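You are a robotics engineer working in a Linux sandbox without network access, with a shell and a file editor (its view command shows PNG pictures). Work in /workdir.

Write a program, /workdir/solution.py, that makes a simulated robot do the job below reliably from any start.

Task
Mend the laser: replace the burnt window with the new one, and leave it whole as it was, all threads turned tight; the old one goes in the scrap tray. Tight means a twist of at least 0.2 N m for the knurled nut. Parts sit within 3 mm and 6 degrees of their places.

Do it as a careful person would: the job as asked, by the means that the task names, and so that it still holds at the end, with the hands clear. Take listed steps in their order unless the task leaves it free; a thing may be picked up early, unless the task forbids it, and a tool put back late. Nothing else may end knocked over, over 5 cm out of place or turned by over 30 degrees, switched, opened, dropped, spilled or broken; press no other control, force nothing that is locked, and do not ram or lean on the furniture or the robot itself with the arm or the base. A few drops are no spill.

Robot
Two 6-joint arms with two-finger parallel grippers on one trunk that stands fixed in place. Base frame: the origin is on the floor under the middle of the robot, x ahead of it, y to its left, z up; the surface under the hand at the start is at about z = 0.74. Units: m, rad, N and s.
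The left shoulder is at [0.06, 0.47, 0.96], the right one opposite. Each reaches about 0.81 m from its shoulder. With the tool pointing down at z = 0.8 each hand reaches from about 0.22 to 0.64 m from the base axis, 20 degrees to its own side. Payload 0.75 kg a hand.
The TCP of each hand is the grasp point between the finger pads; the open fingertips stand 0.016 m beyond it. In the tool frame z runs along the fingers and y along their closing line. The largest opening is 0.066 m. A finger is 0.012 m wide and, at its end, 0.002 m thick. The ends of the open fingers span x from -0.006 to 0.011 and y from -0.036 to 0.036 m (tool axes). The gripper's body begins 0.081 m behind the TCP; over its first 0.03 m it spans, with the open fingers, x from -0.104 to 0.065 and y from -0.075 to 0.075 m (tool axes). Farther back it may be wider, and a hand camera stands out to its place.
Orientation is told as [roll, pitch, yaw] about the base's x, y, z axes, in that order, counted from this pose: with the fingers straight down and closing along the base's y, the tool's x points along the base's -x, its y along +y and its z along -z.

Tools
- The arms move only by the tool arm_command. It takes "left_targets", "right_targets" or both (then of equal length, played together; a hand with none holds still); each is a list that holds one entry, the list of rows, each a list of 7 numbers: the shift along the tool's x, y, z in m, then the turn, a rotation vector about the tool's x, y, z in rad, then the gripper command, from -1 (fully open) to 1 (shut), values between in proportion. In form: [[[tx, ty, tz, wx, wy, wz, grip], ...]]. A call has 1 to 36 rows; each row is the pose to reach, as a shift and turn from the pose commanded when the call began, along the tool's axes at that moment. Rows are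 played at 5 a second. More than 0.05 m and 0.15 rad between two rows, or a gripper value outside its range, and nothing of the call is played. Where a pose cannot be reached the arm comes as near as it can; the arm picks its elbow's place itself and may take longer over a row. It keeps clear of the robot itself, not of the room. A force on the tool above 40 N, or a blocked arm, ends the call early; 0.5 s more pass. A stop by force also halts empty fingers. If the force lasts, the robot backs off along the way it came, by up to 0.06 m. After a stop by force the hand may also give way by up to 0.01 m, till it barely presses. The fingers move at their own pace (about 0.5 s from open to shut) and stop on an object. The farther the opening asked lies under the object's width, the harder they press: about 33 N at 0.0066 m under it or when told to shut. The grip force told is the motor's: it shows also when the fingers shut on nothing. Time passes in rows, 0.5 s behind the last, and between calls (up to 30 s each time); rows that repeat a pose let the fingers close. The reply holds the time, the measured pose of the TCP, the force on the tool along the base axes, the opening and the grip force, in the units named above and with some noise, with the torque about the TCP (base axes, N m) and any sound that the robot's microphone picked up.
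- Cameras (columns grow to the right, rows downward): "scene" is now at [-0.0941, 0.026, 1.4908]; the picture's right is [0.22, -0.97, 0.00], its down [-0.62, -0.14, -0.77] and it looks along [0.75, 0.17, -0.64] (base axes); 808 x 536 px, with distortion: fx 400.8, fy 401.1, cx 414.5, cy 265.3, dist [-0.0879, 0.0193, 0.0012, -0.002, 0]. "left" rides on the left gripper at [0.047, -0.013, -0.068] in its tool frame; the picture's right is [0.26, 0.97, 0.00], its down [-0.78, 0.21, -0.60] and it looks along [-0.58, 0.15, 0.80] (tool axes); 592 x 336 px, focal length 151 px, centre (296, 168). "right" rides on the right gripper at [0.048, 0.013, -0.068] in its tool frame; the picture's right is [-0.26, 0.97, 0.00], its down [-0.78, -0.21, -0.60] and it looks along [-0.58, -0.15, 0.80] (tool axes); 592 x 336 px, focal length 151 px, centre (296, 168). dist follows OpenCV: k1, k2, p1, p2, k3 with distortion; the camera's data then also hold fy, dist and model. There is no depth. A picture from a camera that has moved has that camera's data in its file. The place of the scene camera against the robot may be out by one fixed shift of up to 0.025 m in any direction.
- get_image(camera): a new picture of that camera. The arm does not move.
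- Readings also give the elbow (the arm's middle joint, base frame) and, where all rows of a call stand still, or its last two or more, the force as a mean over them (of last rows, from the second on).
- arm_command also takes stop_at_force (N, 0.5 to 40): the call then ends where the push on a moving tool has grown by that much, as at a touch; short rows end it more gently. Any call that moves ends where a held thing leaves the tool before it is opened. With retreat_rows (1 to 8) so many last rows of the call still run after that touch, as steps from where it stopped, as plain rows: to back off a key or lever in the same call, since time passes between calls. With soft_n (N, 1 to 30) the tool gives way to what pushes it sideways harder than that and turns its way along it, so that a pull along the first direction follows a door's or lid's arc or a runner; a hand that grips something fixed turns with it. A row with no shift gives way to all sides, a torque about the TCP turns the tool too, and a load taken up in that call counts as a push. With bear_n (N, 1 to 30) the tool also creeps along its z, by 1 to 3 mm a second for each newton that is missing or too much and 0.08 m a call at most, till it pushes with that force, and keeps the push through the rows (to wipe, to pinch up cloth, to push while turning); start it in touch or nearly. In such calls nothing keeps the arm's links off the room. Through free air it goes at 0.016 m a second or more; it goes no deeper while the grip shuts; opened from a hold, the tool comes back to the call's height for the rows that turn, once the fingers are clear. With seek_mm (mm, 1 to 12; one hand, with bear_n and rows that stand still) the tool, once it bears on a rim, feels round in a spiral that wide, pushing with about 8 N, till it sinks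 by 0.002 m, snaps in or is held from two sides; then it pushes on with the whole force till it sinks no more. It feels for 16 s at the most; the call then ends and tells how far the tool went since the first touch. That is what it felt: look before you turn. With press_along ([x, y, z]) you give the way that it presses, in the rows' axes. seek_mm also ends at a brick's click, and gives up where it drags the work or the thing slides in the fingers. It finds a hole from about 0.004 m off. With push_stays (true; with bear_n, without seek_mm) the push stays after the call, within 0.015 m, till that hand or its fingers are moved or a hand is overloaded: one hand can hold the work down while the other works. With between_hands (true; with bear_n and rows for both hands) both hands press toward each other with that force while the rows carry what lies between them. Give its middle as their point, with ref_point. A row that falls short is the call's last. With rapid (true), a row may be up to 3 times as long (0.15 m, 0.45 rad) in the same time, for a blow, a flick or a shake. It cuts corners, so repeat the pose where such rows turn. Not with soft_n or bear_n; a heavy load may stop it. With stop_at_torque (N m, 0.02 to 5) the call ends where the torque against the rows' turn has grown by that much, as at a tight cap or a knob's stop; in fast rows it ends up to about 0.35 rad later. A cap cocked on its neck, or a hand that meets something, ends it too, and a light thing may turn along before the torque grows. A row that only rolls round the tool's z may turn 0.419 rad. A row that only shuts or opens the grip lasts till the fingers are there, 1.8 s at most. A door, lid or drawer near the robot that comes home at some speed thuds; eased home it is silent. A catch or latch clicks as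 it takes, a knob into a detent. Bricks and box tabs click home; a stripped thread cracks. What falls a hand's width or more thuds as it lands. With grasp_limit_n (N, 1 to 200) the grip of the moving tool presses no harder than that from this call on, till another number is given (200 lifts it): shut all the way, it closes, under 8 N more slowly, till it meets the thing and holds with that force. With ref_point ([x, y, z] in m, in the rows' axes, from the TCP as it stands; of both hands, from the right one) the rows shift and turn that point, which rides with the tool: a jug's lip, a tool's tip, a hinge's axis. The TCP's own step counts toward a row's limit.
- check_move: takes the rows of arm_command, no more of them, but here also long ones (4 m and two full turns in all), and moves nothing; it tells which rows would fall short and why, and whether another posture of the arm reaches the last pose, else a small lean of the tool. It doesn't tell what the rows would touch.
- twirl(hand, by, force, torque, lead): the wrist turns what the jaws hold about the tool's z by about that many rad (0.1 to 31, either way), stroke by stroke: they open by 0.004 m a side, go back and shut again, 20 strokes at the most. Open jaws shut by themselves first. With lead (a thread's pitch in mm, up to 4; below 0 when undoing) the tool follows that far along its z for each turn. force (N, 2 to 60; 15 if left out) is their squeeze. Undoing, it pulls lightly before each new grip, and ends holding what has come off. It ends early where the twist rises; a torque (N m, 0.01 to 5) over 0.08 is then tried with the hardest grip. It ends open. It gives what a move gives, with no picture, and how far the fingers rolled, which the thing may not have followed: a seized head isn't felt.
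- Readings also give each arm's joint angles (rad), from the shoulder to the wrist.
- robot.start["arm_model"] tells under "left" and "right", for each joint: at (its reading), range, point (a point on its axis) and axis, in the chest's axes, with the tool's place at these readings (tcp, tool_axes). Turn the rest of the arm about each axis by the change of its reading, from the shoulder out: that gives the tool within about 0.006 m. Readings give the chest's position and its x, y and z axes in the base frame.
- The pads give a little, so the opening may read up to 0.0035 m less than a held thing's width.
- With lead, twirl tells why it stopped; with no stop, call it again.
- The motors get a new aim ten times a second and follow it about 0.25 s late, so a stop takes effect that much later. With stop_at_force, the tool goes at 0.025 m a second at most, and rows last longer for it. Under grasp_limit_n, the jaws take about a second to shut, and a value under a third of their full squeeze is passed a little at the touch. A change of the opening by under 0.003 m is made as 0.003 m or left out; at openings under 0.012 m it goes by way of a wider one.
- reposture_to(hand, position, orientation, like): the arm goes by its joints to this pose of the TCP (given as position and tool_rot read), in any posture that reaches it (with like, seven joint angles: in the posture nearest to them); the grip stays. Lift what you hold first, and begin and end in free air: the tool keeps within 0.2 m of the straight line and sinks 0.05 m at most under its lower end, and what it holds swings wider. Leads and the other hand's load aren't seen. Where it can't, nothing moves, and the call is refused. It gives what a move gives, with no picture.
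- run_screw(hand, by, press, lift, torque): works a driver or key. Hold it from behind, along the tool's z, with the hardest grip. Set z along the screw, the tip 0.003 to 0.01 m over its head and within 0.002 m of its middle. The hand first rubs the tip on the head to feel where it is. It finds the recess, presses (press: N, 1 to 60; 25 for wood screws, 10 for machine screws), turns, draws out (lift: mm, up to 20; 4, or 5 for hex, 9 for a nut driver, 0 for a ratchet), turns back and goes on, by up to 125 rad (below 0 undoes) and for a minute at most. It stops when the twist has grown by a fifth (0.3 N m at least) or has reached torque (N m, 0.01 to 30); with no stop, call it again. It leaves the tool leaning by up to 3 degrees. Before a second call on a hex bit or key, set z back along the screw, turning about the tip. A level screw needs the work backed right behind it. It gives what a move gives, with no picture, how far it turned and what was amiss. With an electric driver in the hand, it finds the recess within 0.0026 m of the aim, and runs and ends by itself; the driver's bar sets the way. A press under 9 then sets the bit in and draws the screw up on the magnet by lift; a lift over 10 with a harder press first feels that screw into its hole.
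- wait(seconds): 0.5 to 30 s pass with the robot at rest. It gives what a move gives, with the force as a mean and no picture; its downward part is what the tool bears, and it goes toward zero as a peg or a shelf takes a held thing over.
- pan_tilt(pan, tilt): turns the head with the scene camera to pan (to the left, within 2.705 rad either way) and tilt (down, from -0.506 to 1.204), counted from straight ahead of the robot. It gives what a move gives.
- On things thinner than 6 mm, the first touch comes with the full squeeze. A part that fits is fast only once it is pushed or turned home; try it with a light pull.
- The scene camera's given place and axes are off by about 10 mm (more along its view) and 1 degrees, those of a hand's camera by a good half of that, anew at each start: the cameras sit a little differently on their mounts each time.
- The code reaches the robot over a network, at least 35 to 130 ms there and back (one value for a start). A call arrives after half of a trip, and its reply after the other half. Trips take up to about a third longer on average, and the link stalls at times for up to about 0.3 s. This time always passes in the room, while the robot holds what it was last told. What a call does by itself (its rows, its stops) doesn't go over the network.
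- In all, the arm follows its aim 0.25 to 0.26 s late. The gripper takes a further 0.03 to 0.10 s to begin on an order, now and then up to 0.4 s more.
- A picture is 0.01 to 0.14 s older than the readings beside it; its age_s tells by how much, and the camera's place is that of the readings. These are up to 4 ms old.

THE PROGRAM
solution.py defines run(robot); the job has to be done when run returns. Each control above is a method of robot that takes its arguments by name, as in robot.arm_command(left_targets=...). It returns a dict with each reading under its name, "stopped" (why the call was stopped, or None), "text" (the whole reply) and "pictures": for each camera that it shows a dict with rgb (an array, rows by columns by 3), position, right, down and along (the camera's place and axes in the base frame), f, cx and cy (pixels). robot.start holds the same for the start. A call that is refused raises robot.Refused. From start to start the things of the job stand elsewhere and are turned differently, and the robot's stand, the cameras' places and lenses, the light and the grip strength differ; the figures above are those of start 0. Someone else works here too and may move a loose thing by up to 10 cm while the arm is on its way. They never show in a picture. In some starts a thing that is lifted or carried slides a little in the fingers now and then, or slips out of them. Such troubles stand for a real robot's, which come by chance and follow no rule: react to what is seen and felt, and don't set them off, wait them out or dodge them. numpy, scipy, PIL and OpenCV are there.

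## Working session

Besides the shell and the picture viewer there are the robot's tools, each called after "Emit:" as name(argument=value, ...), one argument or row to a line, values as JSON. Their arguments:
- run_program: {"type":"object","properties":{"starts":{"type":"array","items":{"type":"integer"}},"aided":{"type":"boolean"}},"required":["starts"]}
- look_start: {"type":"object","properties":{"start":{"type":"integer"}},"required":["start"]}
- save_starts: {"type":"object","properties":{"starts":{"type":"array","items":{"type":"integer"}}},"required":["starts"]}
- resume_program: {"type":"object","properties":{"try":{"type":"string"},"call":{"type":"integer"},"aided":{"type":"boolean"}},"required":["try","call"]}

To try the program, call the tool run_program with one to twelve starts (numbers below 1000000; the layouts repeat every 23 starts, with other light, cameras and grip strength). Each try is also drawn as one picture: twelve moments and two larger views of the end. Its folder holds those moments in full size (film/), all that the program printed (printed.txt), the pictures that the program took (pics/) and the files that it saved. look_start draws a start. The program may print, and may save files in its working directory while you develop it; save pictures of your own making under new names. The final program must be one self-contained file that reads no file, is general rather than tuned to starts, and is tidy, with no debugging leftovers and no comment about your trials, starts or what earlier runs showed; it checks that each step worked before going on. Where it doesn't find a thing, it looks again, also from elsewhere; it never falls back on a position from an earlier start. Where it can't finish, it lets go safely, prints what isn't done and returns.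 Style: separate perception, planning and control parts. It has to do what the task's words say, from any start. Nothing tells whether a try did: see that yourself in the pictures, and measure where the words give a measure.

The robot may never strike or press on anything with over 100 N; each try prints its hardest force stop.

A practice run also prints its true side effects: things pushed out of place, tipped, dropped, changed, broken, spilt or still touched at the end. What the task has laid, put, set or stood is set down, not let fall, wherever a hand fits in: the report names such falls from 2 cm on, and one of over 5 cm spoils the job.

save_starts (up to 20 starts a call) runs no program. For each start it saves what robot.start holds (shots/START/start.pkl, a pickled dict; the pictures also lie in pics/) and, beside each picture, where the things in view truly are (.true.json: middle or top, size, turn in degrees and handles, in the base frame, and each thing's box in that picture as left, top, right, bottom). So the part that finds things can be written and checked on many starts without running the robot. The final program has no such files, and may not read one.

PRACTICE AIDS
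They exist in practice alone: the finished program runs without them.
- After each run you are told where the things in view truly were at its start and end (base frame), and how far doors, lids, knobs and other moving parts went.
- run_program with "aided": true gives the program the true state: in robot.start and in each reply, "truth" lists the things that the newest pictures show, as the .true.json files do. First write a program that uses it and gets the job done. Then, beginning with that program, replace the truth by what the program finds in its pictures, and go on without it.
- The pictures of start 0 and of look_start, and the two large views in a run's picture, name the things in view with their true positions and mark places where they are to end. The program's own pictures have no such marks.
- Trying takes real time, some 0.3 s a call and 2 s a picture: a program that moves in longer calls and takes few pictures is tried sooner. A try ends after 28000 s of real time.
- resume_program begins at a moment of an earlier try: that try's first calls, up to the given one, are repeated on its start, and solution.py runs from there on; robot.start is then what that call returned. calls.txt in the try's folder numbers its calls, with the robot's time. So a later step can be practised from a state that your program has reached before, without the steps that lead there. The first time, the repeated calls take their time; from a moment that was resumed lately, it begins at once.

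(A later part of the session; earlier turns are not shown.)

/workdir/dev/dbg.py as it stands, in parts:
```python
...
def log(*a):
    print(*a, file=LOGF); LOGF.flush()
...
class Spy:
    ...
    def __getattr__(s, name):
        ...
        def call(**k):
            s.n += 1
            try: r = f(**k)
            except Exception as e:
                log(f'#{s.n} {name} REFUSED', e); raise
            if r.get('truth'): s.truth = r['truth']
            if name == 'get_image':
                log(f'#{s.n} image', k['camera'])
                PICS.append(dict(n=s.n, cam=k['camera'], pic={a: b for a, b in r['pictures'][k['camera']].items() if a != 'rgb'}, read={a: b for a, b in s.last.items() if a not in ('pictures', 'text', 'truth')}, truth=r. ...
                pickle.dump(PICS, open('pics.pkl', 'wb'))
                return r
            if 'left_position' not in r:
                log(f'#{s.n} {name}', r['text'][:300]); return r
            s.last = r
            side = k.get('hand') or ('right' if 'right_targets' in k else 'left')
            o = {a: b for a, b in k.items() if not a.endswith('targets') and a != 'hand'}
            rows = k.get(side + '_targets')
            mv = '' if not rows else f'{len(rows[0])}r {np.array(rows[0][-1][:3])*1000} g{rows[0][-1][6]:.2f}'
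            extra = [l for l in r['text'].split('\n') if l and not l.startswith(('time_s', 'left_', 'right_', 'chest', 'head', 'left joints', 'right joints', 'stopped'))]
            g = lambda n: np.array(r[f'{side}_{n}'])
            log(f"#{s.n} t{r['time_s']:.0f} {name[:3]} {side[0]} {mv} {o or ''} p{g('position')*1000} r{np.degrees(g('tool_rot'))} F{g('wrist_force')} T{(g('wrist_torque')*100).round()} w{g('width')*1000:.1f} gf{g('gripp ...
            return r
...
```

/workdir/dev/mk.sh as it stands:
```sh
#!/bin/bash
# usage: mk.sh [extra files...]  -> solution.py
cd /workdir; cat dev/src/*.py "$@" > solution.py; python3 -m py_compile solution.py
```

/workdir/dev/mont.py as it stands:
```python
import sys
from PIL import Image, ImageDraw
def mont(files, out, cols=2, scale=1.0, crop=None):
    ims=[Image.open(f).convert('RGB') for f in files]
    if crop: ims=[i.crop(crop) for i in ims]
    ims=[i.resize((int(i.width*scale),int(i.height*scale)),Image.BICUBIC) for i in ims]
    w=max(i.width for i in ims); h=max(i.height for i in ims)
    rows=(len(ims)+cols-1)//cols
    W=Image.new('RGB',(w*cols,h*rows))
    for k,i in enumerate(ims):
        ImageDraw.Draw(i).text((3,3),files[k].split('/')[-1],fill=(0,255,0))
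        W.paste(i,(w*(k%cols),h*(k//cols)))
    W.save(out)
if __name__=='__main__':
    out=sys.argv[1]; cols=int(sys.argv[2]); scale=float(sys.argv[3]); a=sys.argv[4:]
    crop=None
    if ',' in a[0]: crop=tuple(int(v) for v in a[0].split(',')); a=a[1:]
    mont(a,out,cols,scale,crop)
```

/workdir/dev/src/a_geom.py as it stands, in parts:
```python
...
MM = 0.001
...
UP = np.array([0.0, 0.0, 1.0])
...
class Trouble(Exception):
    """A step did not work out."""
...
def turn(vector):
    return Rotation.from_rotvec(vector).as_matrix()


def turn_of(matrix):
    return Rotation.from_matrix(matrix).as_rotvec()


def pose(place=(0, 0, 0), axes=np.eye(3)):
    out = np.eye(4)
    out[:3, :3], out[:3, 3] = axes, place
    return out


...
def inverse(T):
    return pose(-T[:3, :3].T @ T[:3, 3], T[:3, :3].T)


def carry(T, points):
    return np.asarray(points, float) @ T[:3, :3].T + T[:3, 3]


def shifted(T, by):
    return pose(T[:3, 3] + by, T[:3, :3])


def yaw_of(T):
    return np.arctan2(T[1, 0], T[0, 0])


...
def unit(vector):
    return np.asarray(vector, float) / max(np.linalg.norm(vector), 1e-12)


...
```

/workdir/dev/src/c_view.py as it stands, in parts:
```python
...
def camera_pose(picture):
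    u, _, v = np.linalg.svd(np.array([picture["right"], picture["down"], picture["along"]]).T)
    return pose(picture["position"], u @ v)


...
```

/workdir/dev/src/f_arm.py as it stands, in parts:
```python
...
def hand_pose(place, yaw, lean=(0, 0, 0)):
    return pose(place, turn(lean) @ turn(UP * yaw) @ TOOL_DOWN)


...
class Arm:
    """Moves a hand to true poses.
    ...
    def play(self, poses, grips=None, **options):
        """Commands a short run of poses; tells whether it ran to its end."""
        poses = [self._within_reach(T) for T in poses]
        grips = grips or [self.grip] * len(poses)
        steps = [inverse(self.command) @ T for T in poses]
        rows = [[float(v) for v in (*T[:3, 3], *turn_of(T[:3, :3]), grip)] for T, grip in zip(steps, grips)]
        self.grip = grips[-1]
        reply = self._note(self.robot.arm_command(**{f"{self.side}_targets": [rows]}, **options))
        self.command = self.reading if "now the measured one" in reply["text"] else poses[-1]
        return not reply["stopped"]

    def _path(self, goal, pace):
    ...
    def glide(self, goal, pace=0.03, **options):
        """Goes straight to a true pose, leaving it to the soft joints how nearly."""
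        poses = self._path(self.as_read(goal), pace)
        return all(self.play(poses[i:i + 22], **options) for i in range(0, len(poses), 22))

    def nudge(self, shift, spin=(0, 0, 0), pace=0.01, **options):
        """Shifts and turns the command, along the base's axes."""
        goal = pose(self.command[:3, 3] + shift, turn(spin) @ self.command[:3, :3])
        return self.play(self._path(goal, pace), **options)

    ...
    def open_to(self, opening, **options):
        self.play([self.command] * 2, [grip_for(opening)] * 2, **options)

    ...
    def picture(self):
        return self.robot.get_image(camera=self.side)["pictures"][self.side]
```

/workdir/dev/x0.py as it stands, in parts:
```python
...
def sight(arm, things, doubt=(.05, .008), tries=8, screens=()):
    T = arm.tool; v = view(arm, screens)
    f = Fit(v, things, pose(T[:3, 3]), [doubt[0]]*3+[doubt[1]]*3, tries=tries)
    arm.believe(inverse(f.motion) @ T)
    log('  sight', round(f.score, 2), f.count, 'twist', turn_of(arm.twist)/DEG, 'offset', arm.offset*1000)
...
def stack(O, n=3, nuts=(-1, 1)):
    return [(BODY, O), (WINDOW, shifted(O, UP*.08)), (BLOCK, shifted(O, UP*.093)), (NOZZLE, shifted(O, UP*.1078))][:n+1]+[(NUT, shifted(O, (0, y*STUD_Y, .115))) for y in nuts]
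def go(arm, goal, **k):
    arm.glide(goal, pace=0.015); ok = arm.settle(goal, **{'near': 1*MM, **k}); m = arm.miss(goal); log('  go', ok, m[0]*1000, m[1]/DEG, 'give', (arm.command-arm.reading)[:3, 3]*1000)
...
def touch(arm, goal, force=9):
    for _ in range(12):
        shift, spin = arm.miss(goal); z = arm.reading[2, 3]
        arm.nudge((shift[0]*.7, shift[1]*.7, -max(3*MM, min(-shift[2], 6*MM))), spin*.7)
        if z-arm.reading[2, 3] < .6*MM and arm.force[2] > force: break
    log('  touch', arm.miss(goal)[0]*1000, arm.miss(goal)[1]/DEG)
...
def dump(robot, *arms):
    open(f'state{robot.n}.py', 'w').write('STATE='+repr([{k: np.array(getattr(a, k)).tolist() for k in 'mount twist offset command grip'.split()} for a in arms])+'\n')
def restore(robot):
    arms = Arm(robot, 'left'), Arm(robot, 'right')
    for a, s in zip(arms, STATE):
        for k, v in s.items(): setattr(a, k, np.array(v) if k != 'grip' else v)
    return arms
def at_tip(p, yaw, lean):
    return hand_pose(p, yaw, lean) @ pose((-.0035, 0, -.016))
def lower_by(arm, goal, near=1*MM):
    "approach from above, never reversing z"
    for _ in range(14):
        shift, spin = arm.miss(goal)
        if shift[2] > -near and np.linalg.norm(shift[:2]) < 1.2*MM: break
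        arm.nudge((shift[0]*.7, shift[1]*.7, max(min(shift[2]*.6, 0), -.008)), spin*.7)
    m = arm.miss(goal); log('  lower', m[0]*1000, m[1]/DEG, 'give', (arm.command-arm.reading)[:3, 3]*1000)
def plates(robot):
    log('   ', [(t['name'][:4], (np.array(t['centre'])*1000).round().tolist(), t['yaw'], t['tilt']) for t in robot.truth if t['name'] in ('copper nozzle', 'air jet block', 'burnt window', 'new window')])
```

```bash
cd /workdir; D=$(ls -d runs/014*); grep -v 'image' $D/log.txt | cut -c1-200 | sed 's/ arm l / /'; ls $D; F=($D/pics/*left.png); python3 dev/mont.py pics/a.png 2 1.5 ${F[3]} ${F[6]} ${F[8]} ${F[9]} ${F[10]} ${F[11]}
```

```text
#1 t264 2r [0. 0. 0.] g-0.76  p[440.   38.2 914.8] r[ -0.5 -15.2 -89.1] F[-6.2  6.2  0.6] T[ 9. -2.  1.] w58.1 gf0.0  
#2 t265 4r [-19.1   0.1  40.8] g-0.76  p[441.3  13.4 880.9] r[ -0.7 -15.2 -89.1] F[-14.6  14.8  -0.1] T[ 5. 18. -8.] w58.1 gf0.1  
#3 t266 1r [-2.   0.3  4.6] g-0.76  p[440.8   9.  876.9] r[ -0.1 -14.8 -88.9] F[-13.3  15.4   0.4] T[14. 22. -9.] w58.1 gf0.1  
  go True [0.8 1.2 0. ] [-0.2  0.1 -0.1] give [ 1.2 -1.9 -3.9]
  sight 0.76 364 twist [ 0.3 -0.4 -0.8] offset [ 0.9  1.1 -1.9]
#5 t267 1r [2.4 0.9 7.7] g-0.76  p[441.2   8.  869.1] r[ -0.3 -14.7 -88.9] F[-14.8  15.5   0. ] T[23. 11.  0.] w58.1 gf0.1  
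#6 t268 1r [2.8 0.6 6.6] g-0.76  p[443.6   6.5 866. ] r[  0.2 -15.2 -89. ] F[ 2.  -1.1  5.4] T[27. 16. -5.] w58.1 gf0.0  
#7 t269 1r [ 3.4 -1.   4.6] g-0.76  p[442.6   7.4 861.8] r[  0.  -15.  -89.4] F[ 1.4 -0.6  2.8] T[ -6. -12.   5.] w58.1 gf0.0  
#8 t270 1r [ 2.1 -0.3  2.3] g-0.76  p[441.7   9.3 856.7] r[ -0.4 -14.5 -89.3] F[ 2.  -2.9  4.4] T[15. 11. -4.] w58.1 gf0.1  
  lower [0.4 0.2 0.5] [-0.1  0.   0.2] give [ 0.4  2.6 -6.8]
#10 t271 2r [0. 0. 0.] g1.00  p[441.4  10.7 854.7] r[ -0.7 -14.4 -89.1] F[-5.6  4.5  3.2] T[-14.  -7.   4.] w43.7 gf32.9  
    [('new ', [550.0, -143.0, 746.0], 44.0, 0), ('air ', [442.0, 10.0, 840.0], -90.0, 0), ('copp', [442.0, 10.0, 865.0], -90.0, 0), ('burn', [443.0, 10.0, 826.0], -90.0, 0)]
#12 t272 2r [ -3.7   0.3 -11.4] g1.00  p[441.3  11.6 855.4] r[ -1.1 -13.7 -89.1] F[-13.3  13.6  -9.1] T[-39. -27.   6.] w43.7 gf33.0  
    [('new ', [550.0, -143.0, 746.0], 44.0, 0), ('air ', [442.0, 11.0, 841.0], -90.0, 1), ('copp', [442.0, 11.0, 866.0], -90.0, 1), ('burn', [443.0, 10.0, 826.0], -90.0, 0)]
#14 t274 2r [ -4.4   0.4 -11.3] g1.00  p[441.4  11.4 857. ] r[ -1.2 -13.7 -89.1] F[ -7.3   8.  -12.3] T[-40. -25.  -3.] w43.7 gf32.8  
    [('new ', [550.0, -143.0, 746.0], 44.0, 0), ('air ', [442.0, 11.0, 842.0], -90.0, 1), ('copp', [442.0, 11.0, 867.0], -90.0, 1), ('burn', [443.0, 10.0, 826.0], -90.0, 0)]
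#16 t275 2r [ -4.4   0.4 -11.3] g1.00  p[441.3  11.4 860.5] r[ -1.3 -13.5 -89. ] F[  3.4  -3.7 -10.6] T[ -4. -11. -15.] w43.7 gf32.6  
    [('new ', [550.0, -143.0, 746.0], 44.0, 0), ('air ', [442.0, 11.0, 846.0], -90.0, 1), ('copp', [442.0, 11.0, 871.0], -90.0, 1), ('burn', [443.0, 10.0, 826.0], -90.0, 0)]
#18 t276 2r [ -4.5   0.6 -11.2] g1.00  p[441.4  11.2 862.3] r[ -1.4 -13.5 -89. ] F[  2.2  -0.9 -14.5] T[-28. -29. -12.] w43.7 gf33.3  
    [('new ', [550.0, -143.0, 746.0], 44.0, 0), ('air ', [442.0, 11.0, 848.0], -90.0, 1), ('copp', [442.0, 11.0, 873.0], -90.0, 1), ('burn', [443.0, 10.0, 826.0], -90.0, 0)]
#20 t278 2r [ -4.5   0.6 -11.2] g1.00  p[441.5  11.2 862.3] r[ -1.3 -13.5 -89. ] F[ 6.8 -8.3 -1.5] T[18.  8. -5.] w43.7 gf33.0 stopped in row 2 (left hand): the force on the tool passed its limi
    [('new ', [550.0, -143.0, 746.0], 44.0, 0), ('air ', [442.0, 11.0, 848.0], -90.0, 1), ('copp', [442.0, 11.0, 873.0], -90.0, 1), ('burn', [443.0, 10.0, 826.0], -90.0, 0)]
#22 t279 8r [ 177.3 -131.6  -80.2] g1.00  p[441.2  13.5 857.9] r[ -0.1 -15.  -89.5] F[-11.7  14.1  -6.1] T[-33. -12.  -5.] w43.7 gf33.3 stopped in row 2 (left hand): the force on the tool passed
    [('new ', [550.0, -143.0, 746.0], 44.0, 0), ('air ', [442.0, 11.0, 843.0], -90.0, 1), ('copp', [442.0, 11.0, 868.0], -90.0, 1), ('burn', [443.0, 10.0, 826.0], -90.0, 0)]
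#24 t280 8r [ 199.1 -131.1   15.4] g1.00  p[440.8  18.5 854.9] r[  2.1 -17.2 -89.7] F[-4.1  4.2 -8.6] T[-38. -17.   0.] w44.1 gf32.4 stopped in row 2 (left hand): the force on the tool passed it
#25 t281 16r [ 198.8 -132.1   18.8] g1.00  p[440.9  22.  855.4] r[  2.7 -18.1 -89.5] F[-12.6  13.2  -5. ] T[-28. -21.   5.] w44.1 gf32.7 stopped in row 3 (left hand): the force on the tool passe
#26 t282 24r [ 196.3 -131.8   15.6] g1.00  p[440.9  22.8 855.3] r[  4.2 -19.8 -89.6] F[-9.1 10.1 -6.2] T[-38. -10.  -1.] w44.1 gf32.6 stopped in row 4 (left hand): the force on the tool passed i
#27 t283 24r [ 195.9 -132.1    6.5] g1.00  p[440.9  25.7 855.7] r[  5.8 -21.6 -90. ] F[-9.3  9.6 -6. ] T[-29. -12.   9.] w44.5 gf32.9 stopped in row 3 (left hand): the force on the tool passed i
#28 t285 24r [ 192.9 -133.1   -1.6] g1.00  p[440.5  27.5 856.1] r[  7.1 -22.9 -90.2] F[-7.6  6.7 -6.8] T[-36. -11.   2.] w44.5 gf33.4 stopped in row 3 (left hand): the force on the tool passed i
#29 t286 24r [ 191.2 -132.7   -7.9] g1.00  p[440.5  29.1 856.1] r[  8.4 -24.1 -90.3] F[-7.5  7.4 -4.7] T[-38. -10.   8.] w44.5 gf33.0 stopped in row 3 (left hand): the force on the tool passed i
#30 t287 24r [ 189.7 -132.3  -14.2] g1.00  p[440.8  31.  856.8] r[  9.7 -25.4 -90.8] F[-6.9  7.7 -5.8] T[-35. -11.   0.] w44.8 gf33.1 stopped in row 3 (left hand): the force on the tool passed i
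#31 t288 24r [ 187.2 -133.4  -19.6] g1.00  p[440.6  32.3 857.1] r[ 10.8 -26.4 -91. ] F[-5.7  5.1 -5.1] T[-37. -13.   7.] w44.8 gf33.2 stopped in row 3 (left hand): the force on the tool passed i
#32 t289 23r [ 185.9 -132.8  -24.6] g1.00  p[440.6  34.5 857.6] r[ 11.9 -27.2 -91.4] F[-6.8  5.9 -4.9] T[-27. -10.  -1.] w44.8 gf32.6 stopped in row 3 (left hand): the force on the tool passed i
#33 t291 23r [ 183.3 -133.3  -28. ] g1.00  p[440.5  35.6 858. ] r[ 12.6 -28.  -91.6] F[-4.8  4.  -6.4] T[-38.  -7.   3.] w44.8 gf33.2 stopped in row 4 (left hand): the force on the tool passed i
  go False [-132.1  165.1  -84.3] [13.8 12.2 -2.2] give [0. 0. 0.]
#34 t292 15r [102.5 -83.  -67.4] g1.00  p[440.5  39.8 859.5] r[ 13.5 -28.6 -92. ] F[-1.6  2.1 -2.1] T[-2. 32. -7.] w44.8 gf32.4 stopped in row 3 (left hand): the force on the tool passed its lim
#35 t293 15r [ 98.8 -82.7 -68.3] g1.00  p[440.2  41.2 859.8] r[ 14.2 -29.2 -91.9] F[-4.9  4.3 -5.4] T[-41.  20.  -6.] w44.8 gf33.1 stopped in row 3 (left hand): the force on the tool passed its 
#36 t295 15r [ 97.6 -81.3 -69.7] g1.00  p[440.1  42.7 859.9] r[ 15.3 -29.6 -92.6] F[ 1.5 -0.9 -3.6] T[ -7.  56. -30.] w45.2 gf33.2 stopped in row 3 (left hand): the force on the tool passed its 
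#37 t296 15r [ 95.4 -81.2 -71.3] g1.00  p[439.9  43.1 860.1] r[ 15.9 -30.  -92.7] F[-2.8  2.  -6.9] T[-30.  35. -23.] w45.2 gf32.9 stopped in row 3 (left hand): the force on the tool passed its 
#38 t297 15r [ 94.7 -80.3 -72.5] g1.00  p[439.8  43.7 860. ] r[ 16.8 -30.5 -93.1] F[ 0.4 -1.5 -5.5] T[-16.  37. -42.] w45.2 gf33.4 stopped in row 3 (left hand): the force on the tool passed its 
#39 t298 15r [ 93.3 -79.8 -74.2] g1.00  p[439.7  45.1 860.6] r[ 17.2 -30.2 -93.5] F[ 1.2 -1.4 -5.8] T[-12.  65. -63.] w45.6 gf33.0 stopped in row 3 (left hand): the force on the tool passed its 
#40 t300 15r [ 92.1 -80.2 -73.7] g1.00  p[439.8  45.4 860.7] r[ 17.3 -30.5 -93.5] F[-2.9  2.6 -5.1] T[-17.  40. -28.] w45.6 gf32.6 stopped in row 3 (left hand): the force on the tool passed its 
#41 t301 15r [ 91.7 -80.  -74.2] g1.00  p[439.7  47.3 861. ] r[ 17.7 -30.5 -93.6] F[-3.8  4.9 -3.4] T[-26.  35. -21.] w45.6 gf32.7 stopped in row 3 (left hand): the force on the tool passed its 
#42 t302 15r [ 90.3 -79.8 -74.1] g1.00  p[439.3  49.  861.4] r[ 18.5 -30.5 -94.5] F[ 3.6 -3.5 -4.1] T[ 23.  83. -79.] w45.6 gf33.5 stopped in row 3 (left hand): the force on the tool passed its 
#43 t304 15r [ 88.  -80.3 -74.3] g1.00  p[439.1  49.1 861.6] r[ 19.3 -30.5 -94.8] F[ 2.5 -2.2 -5.2] T[  0.  75. -53.] w46.0 gf32.6 stopped in row 3 (left hand): the force on the tool passed its 
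#44 t305 15r [ 87.5 -79.7 -75.2] g1.00  p[438.9  49.2 861.7] r[ 20.2 -30.5 -95.5] F[ 0.7 -2.  -5.7] T[-16.  34. -35.] w46.0 gf33.1 stopped in row 3 (left hand): the force on the tool passed its 
#45 t306 15r [ 86.4 -79.7 -76.3] g1.00  p[438.9  49.4 861.8] r[ 20.5 -30.7 -95.8] F[ 1.8 -3.5 -6.4] T[-13.  40. -47.] w46.4 gf33.1 stopped in row 3 (left hand): the force on the tool passed its 
  touch [-130.5  151.3 -100.1] [17.2 18.7 -1.3]
#46 t307 1r [-2.6  1.5 -4. ] g1.00  p[438.9  49.4 861.9] r[ 19.9 -30.5 -95.5] F[ 1.9 -2.6 -9.8] T[-35.  32. -38.] w46.0 gf32.8  ['stops so far: 24, the hardest at 56 N']
#47 t309 2r [0. 0. 0.] g-0.82  p[438.8  48.9 861.9] r[ 19.9 -30.6 -95.6] F[-1.8  1.7 -0.1] T[-12. -13.   7.] w60.0 gf0.0  ['stops so far: 24, the hardest at 56 N']
#48 t311 7r [-30.6  18.1 -48.3] g-0.82  p[436.7  51.9 908.4] r[ 18.3 -29.2 -94.5] F[ 1.9 -0.2 -8.2] T[-20. -17.   6.] w60.0 gf0.1  ['stops so far: 24, the hardest at 56 N']
    [('new ', [550.0, -143.0, 746.0], 44.0, 0), ('air ', [444.0, 11.0, 840.0], -90.0, 0), ('copp', [442.0, 11.0, 865.0], -90.0, 0), ('burn', [443.0, 10.0, 826.0], -90.0, 0)]
#50 t312 4r [-23.   -5.   -0.3] g-0.82  p[433.4  30.  942.6] r[ -0.4 -14.9 -89.1] F[-13.5  13.4  -2.2] T[-8. -4. -4.] w60.0 gf0.0  ['stops so far: 24, the hardest at 56 N']
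#51 t314 5r [-4.4 10.2 63.1] g-0.82  p[443.5  10.5 881.6] r[ -0.8 -14.4 -89. ] F[-14.8  16.4  -0.4] T[25. 13. -7.] w60.0 gf0.1  ['stops so far: 24, the hardest at 56 N']
#52 t315 1r [ 0.1 -1.4  4.5] g-0.82  p[443.3   7.1 877.8] r[ -0.3 -14.9 -89.1] F[ 4.5 -4.2  3.4] T[14. 18. -1.] w60.0 gf0.0  ['stops so far: 24, the hardest at 56 N']
#53 t316 1r [ 2.4 -1.2 -0.1] g-0.82  p[441.4   9.4 871.7] r[ -0.7 -14.5 -88.9] F[ 7.5 -7.2  2. ] T[10. 21.  0.] w60.0 gf0.1  ['stops so far: 24, the hardest at 56 N']
#54 t317 1r [-1.3  0.7 -5.4] g-0.82  p[440.4  11.3 871.6] r[ -0.9 -13.9 -89. ] F[-1.5  2.8 -1.5] T[-6.  7. -1.] w60.0 gf0.0  ['stops so far: 24, the hardest at 56 N']
#55 t318 1r [-3.2  1.7 -5. ] g-0.82  p[442.3   9.3 873. ] r[ -0.3 -14.3 -89. ] F[  9.7 -11.1  -1.8] T[12.  2.  0.] w60.0 gf0.1  ['stops so far: 24, the hardest at 56 N']
#56 t318 1r [-1.  -0.2 -4.1] g-0.82  p[440.6   9.9 873.1] r[ -0.8 -14.2 -88.9] F[  8.8 -10.1  -2.6] T[10. -3.  1.] w60.0 gf0.0  ['stops so far: 24, the hardest at 56 N']
#57 t319 1r [-1.5  1.5 -3.9] g-0.82  p[440.3   9.6 873.6] r[ -1.  -14.5 -88.8] F[-0.3 -0.7 -5.6] T[-14. -26.   5.] w60.0 gf0.1  ['stops so far: 24, the hardest at 56 N']
#58 t320 1r [-1.1  1.8 -3.4] g-0.82  p[441.8   9.3 876. ] r[ -0.8 -14.6 -88.9] F[-3.   1.2 -6.6] T[-25. -12.   8.] w60.0 gf0.0  ['stops so far: 24, the hardest at 56 N']
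  go True [0.3 0.2 1.2] [-0.1 -0.4 -0. ] give [ 3.1 -0.7 19.5]
  sight 0.51 259 twist [ 0.7  0.6 -0.6] offset [ 2.9  2.4 -0.1]
#60 t321 1r [0. 0. 0.] g-0.82  p[442.    9.1 877.7] r[ -0.8 -14.6 -88.9] F[-1.4  1.9 -5.8] T[-22. -14.   5.] w60.0 gf0.1  ['stops so far: 24, the hardest at 56 N']
calls.txt
film
film.png
log.txt
pics
pics.pkl
printed.txt
solution.py
state60.py
```

View /workdir/pics/a.png

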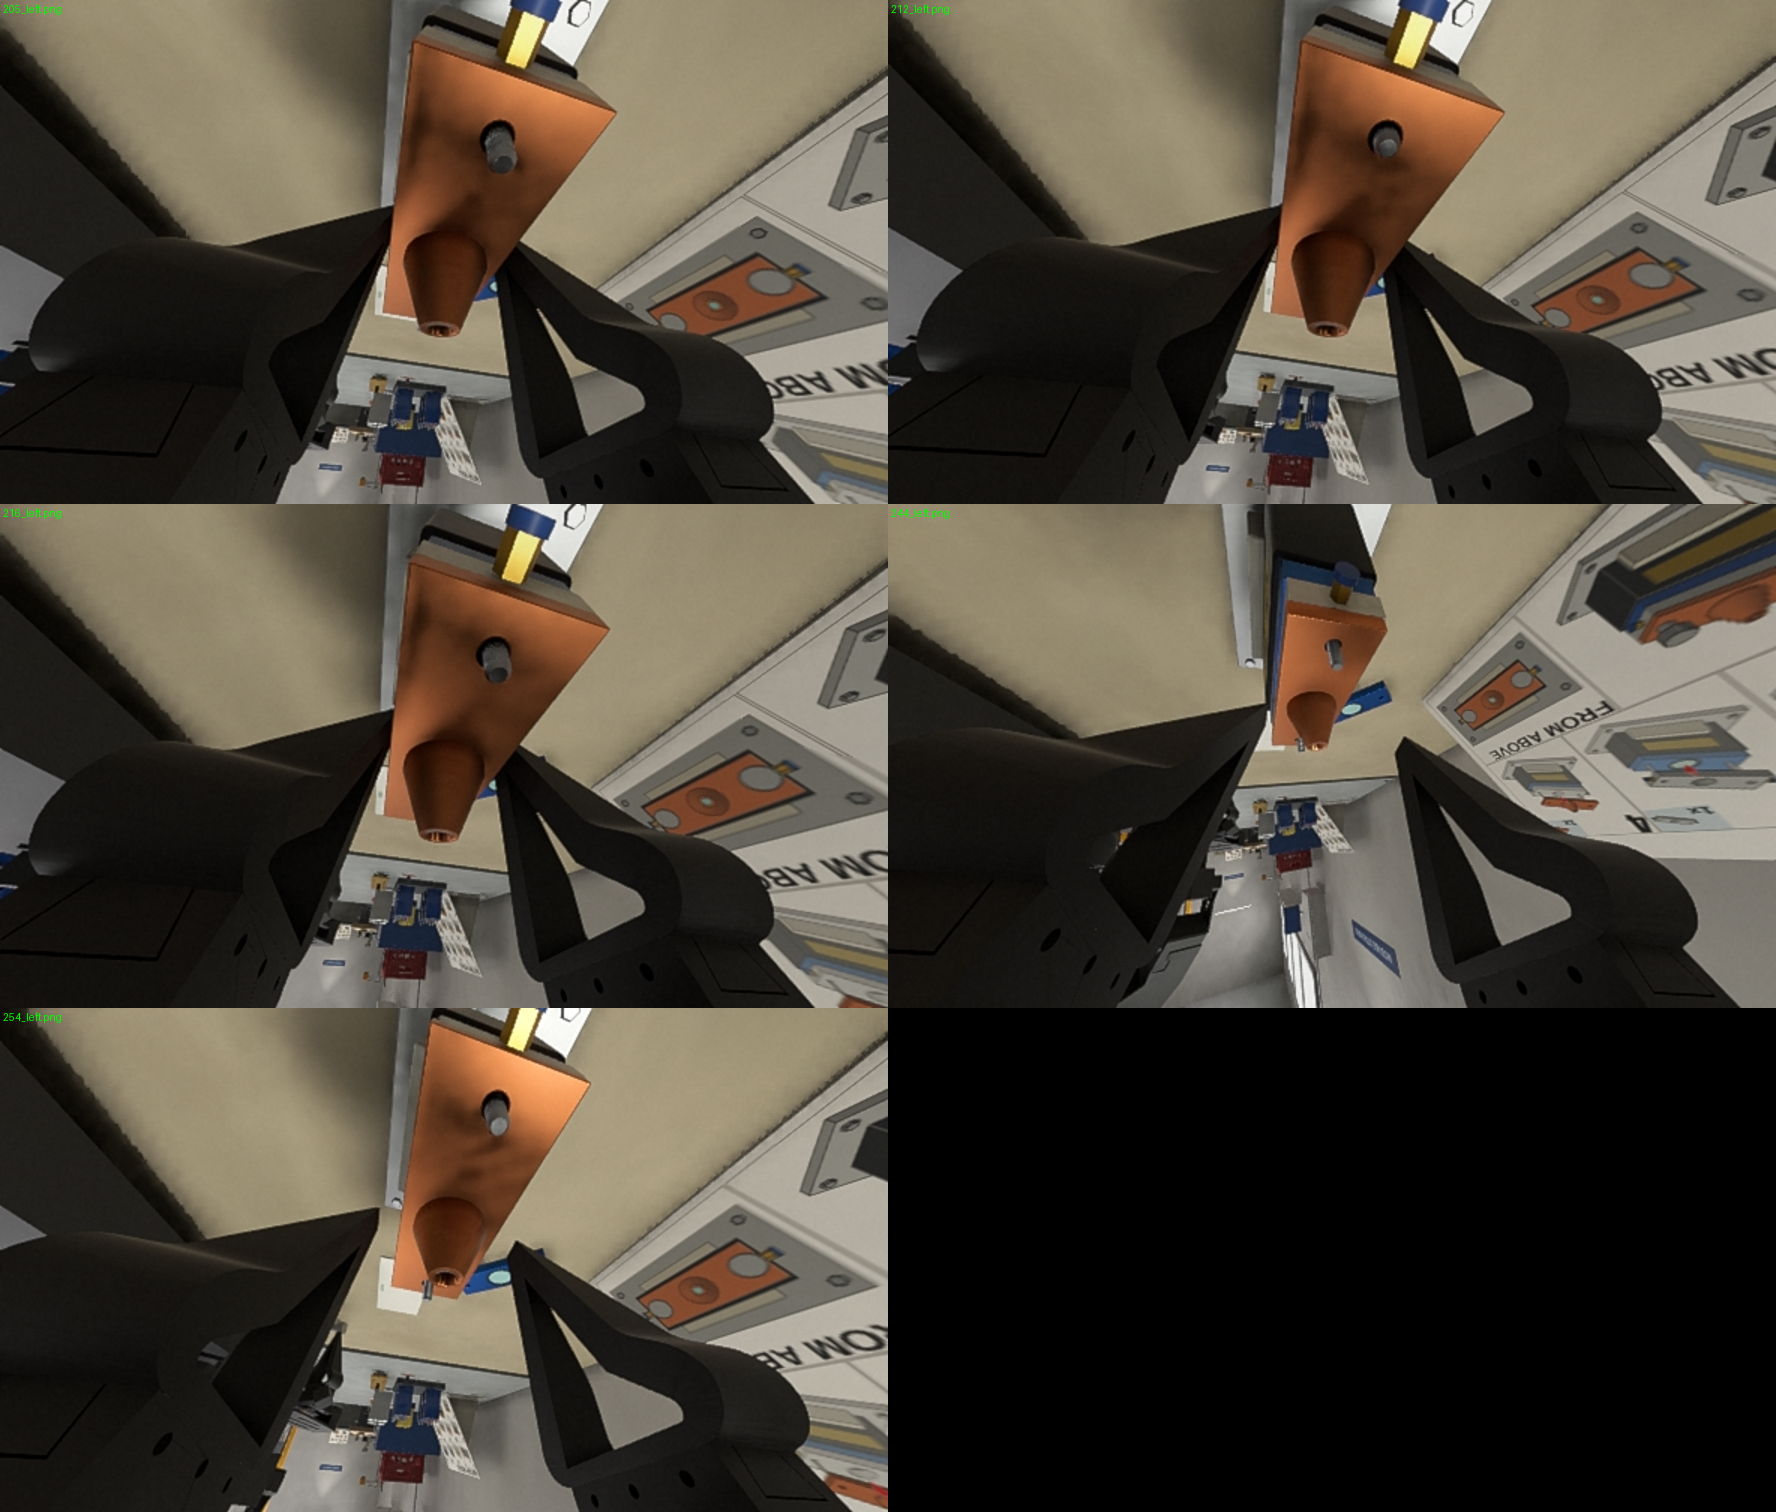

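```bash
cd /workdir; D=$(ls -d runs/014*); grep '^#2[02] ' $D/log.txt | cut -c1-900;  F=($D/pics/*left.png); python3 dev/mont.py pics/a.png 4 5 295,55,375,135 ${F[1]} ${F[2]} ${F[3]} ${F[4]} ${F[5]} ${F[6]} ${F[7]} ${F[8]}
```

```text
#20 t278 arm l 2r [ -4.5   0.6 -11.2] g1.00  p[441.5  11.2 862.3] r[ -1.3 -13.5 -89. ] F[ 6.8 -8.3 -1.5] T[18.  8. -5.] w43.7 gf33.0 stopped in row 2 (left hand): the force on the tool passed its limit at 40 N (the readings are from after the stop); the commanded pose is now the measured one ['stops so far: 1, the hardest at 40 N']
#22 t279 arm l 8r [ 177.3 -131.6  -80.2] g1.00  p[441.2  13.5 857.9] r[ -0.1 -15.  -89.5] F[-11.7  14.1  -6.1] T[-33. -12.  -5.] w43.7 gf33.3 stopped in row 2 (left hand): the force on the tool passed its limit at 46 N (the readings are from after the stop); the commanded pose is now the measured one ['stops so far: 2, the hardest at 46 N']
```

View /workdir/pics/a.png

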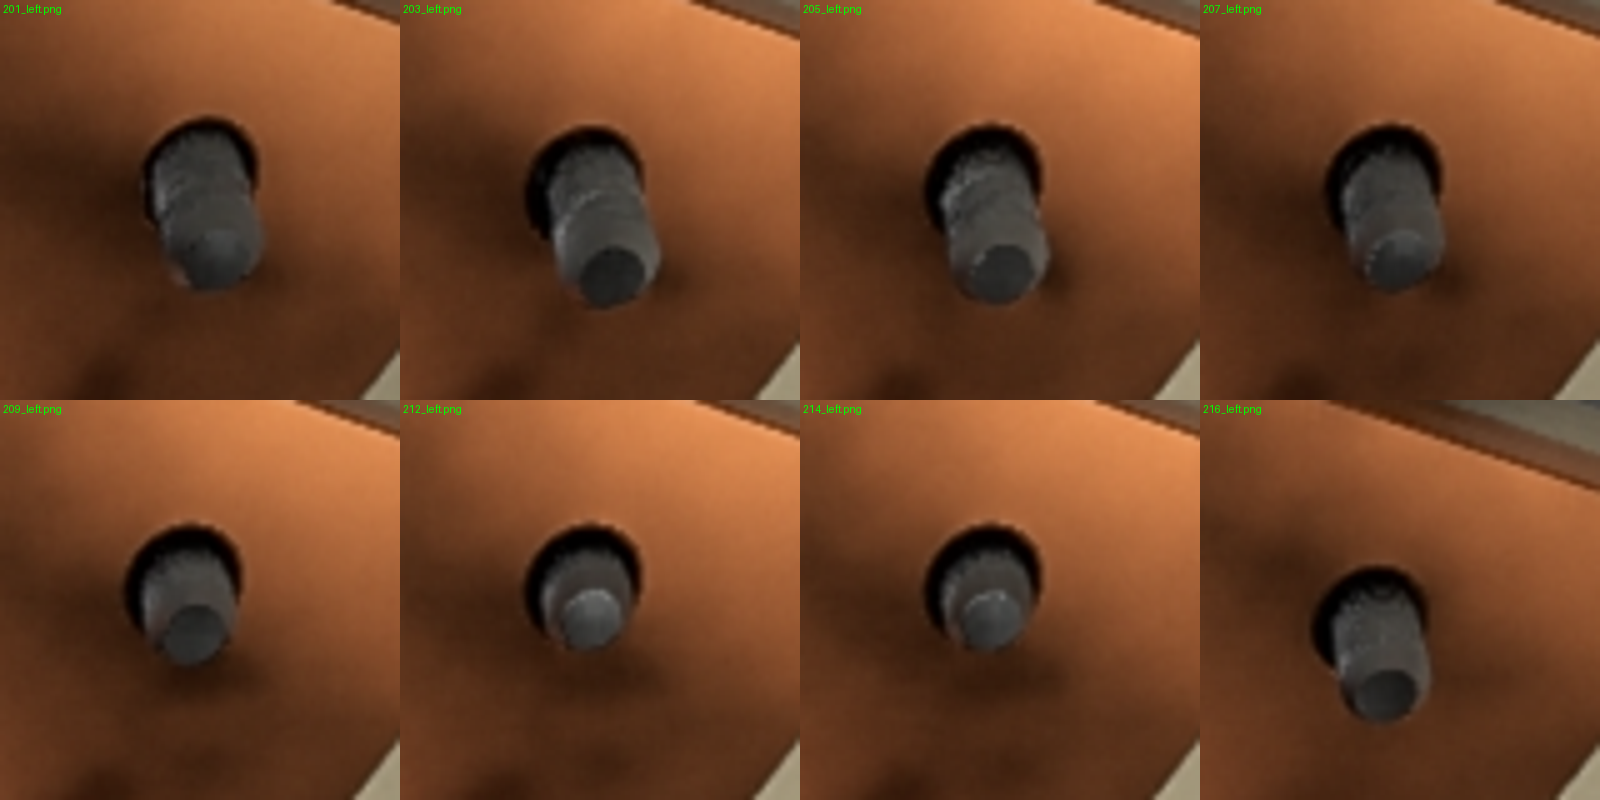

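```bash
cd /workdir; python3 - <<'E'
p='dev/src/f_arm.py'; s=open(p).read()
s=s.replace('''        self.command = self.reading if "now the measured one" in reply["text"] else poses[-1]
        return not reply["stopped"]
''','''        halted = reply["stopped"] or "out of reach" in reply["text"]
        self.command = self.reading if halted else poses[-1]
        if halted and not options:
            raise Trouble(f"the {self.side} arm did not get through")
        return not halted
''')
open(p,'w').write(s)
E
sed -i "s/'left joints', 'right joints', 'stopped'/'left joints', 'right joints', 'stopped', 'stops so far'/" dev/dbg.py
cat > dev/x1.py <<'E'
def run(robot):
    robot = Spy(robot); L, R = restore(robot); O = pose((.443, .01, .74)); lean = (-.25, 0, 0)
    g = at_tip(carry(O, (0, 0, .099)), -h, lean)
    L.open_to(.058)
    go(L, shifted(g, UP*.02), near=2*MM); sight(L, stack(O, 3, ()), (.015, .003), 3)
    lower_by(L, g)
    L.open_to(0); L.picture(); plates(robot)
    G = inverse(L.tool) @ shifted(O, UP*.093)
    for k in range(12):
        L.nudge((0, 0, .006), pace=.003); log(np.array(L.joints)*1000)
    L.picture(); plates(robot)
    spot = pose((.31, .2, .74)); goal = spot @ inverse(G)
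    L.glide(shifted(goal, UP*.14)); L.picture(); plates(robot)
    L.glide(shifted(goal, UP*.04)); go(L, shifted(goal, UP*.012), near=3*MM); touch(L, goal); L.nudge(UP*.005); L.open_to(.06); L.nudge(UP*.06); L.picture(); plates(robot)
    L.glide(shifted(g, (-.01, .02, .08)))
    go(L, shifted(g, UP*.02), near=2*MM); sight(L, stack(O, 1, ()), (.015, .003), 3)
    L.nudge((0, 0, 0)); dump(robot, L, R); robot.get_image(camera='scene')
E
dev/mk.sh dev/dbg.py dev/x0.py dev/st.py dev/x1.py
```

```text
(no output)
```

Emit:
resume_program(
  try="runs/013_start0",
  call=157,
  aided=true,
)

```text
start 0: the program crashed; ended at 288 s after 25 calls; force stops 1, the hardest at 40 N; side effects: head nozzle is still touched; picture: runs/015_start0/film.png
truly, at the start (base frame, m): new window middle [0.55, -0.143, 0.746], turned 44.0 degrees; air jet block middle [0.443, 0.01, 0.84], turned -90.0 degrees; copper nozzle middle [0.443, 0.01, 0.865], turned -90.0 degrees; knurled nut middle [0.443, 0.058, 0.868], turned -90.0 degrees; knurled nut middle [0.443, -0.038, 0.868], turned -90.0 degrees; burnt window middle [0.443, 0.01, 0.826], turned -90.0 degrees; scrap tray top [0.448, 0.28, 0.744], turned -90.0 degrees; clean pad middle [0.428, -0.24, 0.742], turned -90.0 degrees; scrap tray middle [0.448, 0.28, 0.755], turned -90.0 degrees
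truly, at the end (base frame, m): new window middle [0.55, -0.143, 0.746], turned 44.0 degrees; air jet block middle [0.444, 0.01, 0.84], turned -90.0 degrees; copper nozzle middle [0.441, 0.003, 0.892], turned -86.0 degrees; knurled nut middle [0.329, 0.399, 0.753], turned 47.0 degrees; knurled nut middle [0.317, -0.421, 0.753], turned -76.0 degrees; burnt window middle [0.443, 0.01, 0.826], turned -90.0 degrees; scrap tray top [0.448, 0.28, 0.744], turned -90.0 degrees; clean pad middle [0.428, -0.24, 0.742], turned -90.0 degrees; scrap tray middle [0.448, 0.28, 0.755], turned -90.0 degrees; leaflet middle [0.751, 0.091, 0.873], turned -86.0 degrees
Traceback (most recent call last):
  File "solution.py", line 716, in run
    L.glide(shifted(goal, UP*.14)); L.picture(); plates(robot)
    ~~~~~~~^^^^^^^^^^^^^^^^^^^^^^^
  File "solution.py", line 549, in glide
    return all(self.play(poses[i:i + 22], **options) for i in range(0, len(poses), 22))
  File "solution.py", line 549, in <genexpr>
    return all(self.play(poses[i:i + 22], **options) for i in range(0, len(poses), 22))
               ~~~~~~~~~^^^^^^^^^^^^^^^^^^^^^^^^^^^^
  File "solution.py", line 529, in play
    raise Trouble(f"the {self.side} arm did not get through")
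<run_path>.Trouble: the left arm did not get through
```

```bash
cd /workdir; D=$(ls -d runs/015*); grep -v 'image' $D/log.txt | cut -c1-200 | sed 's/ arm l / /' | tail -n +11 | head -60; ls $D
```

```text
  lower [-0.2 -0.4  0.9] [ 0.  -0.1  0.2] give [-0.1  2.3 -7.3]
#10 t272 2r [0. 0. 0.] g1.00  p[442.3   9.9 856.1] r[ -0.7 -14.6 -89.1] F[-14.6  14.    1.8] T[  2. -47.   9.] w44.1 gf33.2  
    [('new ', [550.0, -143.0, 746.0], 44.0, 0), ('air ', [443.0, 10.0, 840.0], -90.0, 0), ('copp', [443.0, 10.0, 865.0], -90.0, 0), ('burn', [443.0, 10.0, 826.0], -90.0, 0)]
#12 t273 3r [-1.4 -0.1 -5.8] g1.00  p[441.7  10.7 856.5] r[ -1.  -14.4 -89.1] F[-9.5  8.6 -1.8] T[-33. -37.   7.] w44.1 gf33.3  
[ 817.  869.    0.  897.  194. 1206. -794.]
#13 t275 3r [-1.4 -0.1 -5.8] g1.00  p[441.4  10.9 856.8] r[ -1.2 -14.2 -89. ] F[-13.2  12.6  -7.8] T[-48. -31.   5.] w44.1 gf32.8  
[ 817.  871.    0.  892.  194. 1215. -792.]
#14 t276 3r [-1.4 -0.1 -5.8] g1.00  p[441.3  11.  857. ] r[ -1.3 -14.  -89.1] F[ 0.8 -2.3 -7.1] T[ -9.   6. -16.] w44.1 gf32.5  
[ 819.  873.    0.  887.  192. 1220. -792.]
#15 t277 3r [-1.4 -0.1 -5.8] g1.00  p[440.9  10.9 858.5] r[ -1.3 -13.8 -89. ] F[ -7.1   5.8 -14.9] T[-44. -28.  -5.] w44.1 gf33.4  
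[ 819.  873.    0.  880.  188. 1229. -787.]
#16 t278 3r [-1.4 -0.1 -5.8] g1.00  p[441.3  10.7 861.2] r[ -1.4 -13.7 -89. ] F[ -4.2   2.1 -15. ] T[-36. -33.  -4.] w44.1 gf32.9  
[ 819.  874.    0.  871.  187. 1241. -785.]
#17 t280 3r [-1.4 -0.1 -5.8] g1.00  p[441.1  10.9 865.4] r[ -1.5 -13.6 -88.9] F[ -4.1   1.5 -16.5] T[-41. -30.   2.] w44.1 gf33.1  
[ 819.  874.    0.  857.  187. 1258. -782.]
#18 t281 3r [-1.4 -0.1 -5.8] g1.00  p[440.9  11.  866. ] r[ -1.6 -13.6 -88.9] F[  4.6  -8.2 -17.5] T[-47. -38.  -2.] w44.1 gf33.0  
[ 819.  874.    0.  853.  187. 1262. -780.]
#19 t282 3r [-1.4 -0.1 -5.8] g1.00  p[441.   11.3 872.9] r[ -1.8 -13.3 -88.9] F[ -2.   -1.3 -17.4] T[-31. -38.   1.] w44.1 gf32.9  
[ 819.  873.    0.  829.  183. 1290. -775.]
#20 t283 3r [-1.4 -0.1 -5.8] g1.00  p[441.1  10.9 875. ] r[ -1.8 -13.2 -88.9] F[  7.1  -9.9 -17.4] T[-39. -39.   3.] w44.1 gf32.7  
[ 819.  873.    0.  824.  183. 1299. -773.]
#21 t284 3r [-1.4 -0.1 -5.8] g1.00  p[440.8  10.9 879.1] r[ -1.9 -13.2 -88.8] F[  1.9  -4.9 -21.7] T[-46. -48.  -5.] w44.1 gf33.2  
[ 819.  873.    0.  810.  183. 1312. -770.]
#22 t286 3r [-1.4 -0.1 -5.8] g1.00  p[441.1  11.9 884.3] r[ -2.1 -12.8 -88.6] F[ -4.5   2.5 -24. ] T[-48. -44.   4.] w44.1 gf33.2  
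[ 819.  873.    0.  792.  180. 1337. -763.]
#23 t287 3r [-1.4 -0.1 -5.8] g1.00  p[440.2  11.2 890.6] r[ -2.6 -12.7 -87.4] F[  1.6  -4.  -16.6] T[-21. -50.  36.] w44.1 gf32.8  
[ 819.  873.    0.  771.  182. 1361. -738.]
    [('new ', [550.0, -143.0, 746.0], 44.0, 0), ('air ', [444.0, 10.0, 840.0], -90.0, 0), ('copp', [442.0, 6.0, 893.0], -89.0, 13), ('burn', [443.0, 10.0, 826.0], -90.0, 0)]
#25 t288 8r [ 189.1 -129.4  -26.5] g1.00  p[439.2  16.2 893.1] r[ -2.3 -13.  -86.9] F[-17.1  20.8  -5. ] T[-23.  -5.   3.] w44.5 gf31.8 stopped in row 2 (left hand): the force on the tool passed
calls.txt
film
film.png
log.txt
pics
pics.pkl
printed.txt
solution.py
```

```bash
cd /workdir
cat > dev/src/e_chain.py <<'E'
class Chain:
    """The six turning joints of one arm, as the robot describes them."""

    JOINTS = [0, 1, 3, 4, 5, 6]

    def __init__(self, start, side):
        model = start["arm_model"][side]
        chest = pose(start["chest position"], np.array(start["chest axes"]).T)
        self.rest = np.array(model["at"])[self.JOINTS]
        self.range = np.array(model["range"])[self.JOINTS]
        self.points = carry(chest, np.array(model["point"])[self.JOINTS])
        self.axes = np.array([unit(chest[:3, :3] @ model["axis"][j]) for j in self.JOINTS])
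        self.home = chest @ pose(model["tcp"], nearest_turn(np.array(model["tool_axes"]).T))

    def tool(self, angles):
        """The tool's pose, and how it shifts and turns with each joint."""
        T, axes, points = np.eye(4), [], []
        for axis, point, spin in zip(self.axes, self.points, turn(self.axes * (angles - self.rest)[:, None])):
            axes.append(T[:3, :3] @ axis)
            points.append(carry(T, point))
            T = T @ pose(point - spin @ point, spin)
        T = T @ self.home
        return T, np.vstack([np.cross(axes, T[:3, 3] - np.array(points)).T, np.array(axes).T])

    def solve(self, goal, angles):
        """The joint angles for a pose, in the posture of the given ones."""
        for _ in range(40):
            T, rates = self.tool(angles)
            miss = np.concatenate(gap(T, goal))
            if abs(miss).max() < 1e-6:
                break
            step = np.linalg.solve(rates.T @ rates + 1e-6 * np.eye(6), rates.T @ miss)
            angles = angles + step / max(1, abs(step).max() / 0.25)
            angles[2] = max(angles[2], 0.15)
        return angles


E
python3 - <<'E'
p='dev/src/a_geom.py'; s=open(p).read()
s=s.replace('''def yaw_of(T):''','''def gap(T, goal):
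    """The shift and the turn that lead from one pose to another."""
    return goal[:3, 3] - T[:3, 3], turn_of(goal[:3, :3] @ T[:3, :3].T)


def nearest_turn(matrix):
    u, _, v = np.linalg.svd(matrix)
    return u @ v


def yaw_of(T):''')
open(p,'w').write(s)
p='dev/src/c_view.py'; s=open(p).read()
s=s.replace('''    u, _, v = np.linalg.svd(np.array([picture["right"], picture["down"], picture["along"]]).T)
    return pose(picture["position"], u @ v)
''','''    return pose(picture["position"], nearest_turn(np.array([picture["right"], picture["down"], picture["along"]]).T))
''')
open(p,'w').write(s)
E
cat > dev/x1.py <<'E'
def run(robot):
    robot = Spy(robot)
    L, R = Arm(robot, 'left'), Arm(robot, 'right'); K = Chain(robot.start, 'left'); rec = []
    R.glide(hand_pose((0.30, -0.36, 1.0), 0))
    T = hand_pose((0.33, -0.06, 0.90), -h, (-.25, 0, 0))
    L.glide(shifted(T, (-.02, .04, .06))); L.glide(T)
    q0 = K.solve(L.command, L.joints[K.JOINTS])
    def to(q, j, hold=0):
        L.play([K.tool(q)[0]]*(1+hold)); qr = L.joints[K.JOINTS]
        rec.append((j, q, qr, K.solve(L.reading, qr), L.force, L.reading))
    for j, st, n in ((1, .006, 9), (2, .004, 7), (0, .002, 5), (4, .003, 5), (3, .003, 5), (5, .003, 5)):
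        for k in list(range(1, n+1))+list(range(n-1, -n-1, -1))+list(range(-n+1, 1)):
            to(q0+np.eye(6)[j]*st*k, j)
    pickle.dump(rec, open('rec.pkl', 'wb'))
E
dev/mk.sh dev/dbg.py dev/x0.py dev/x1.py
```

```text
(no output)
```

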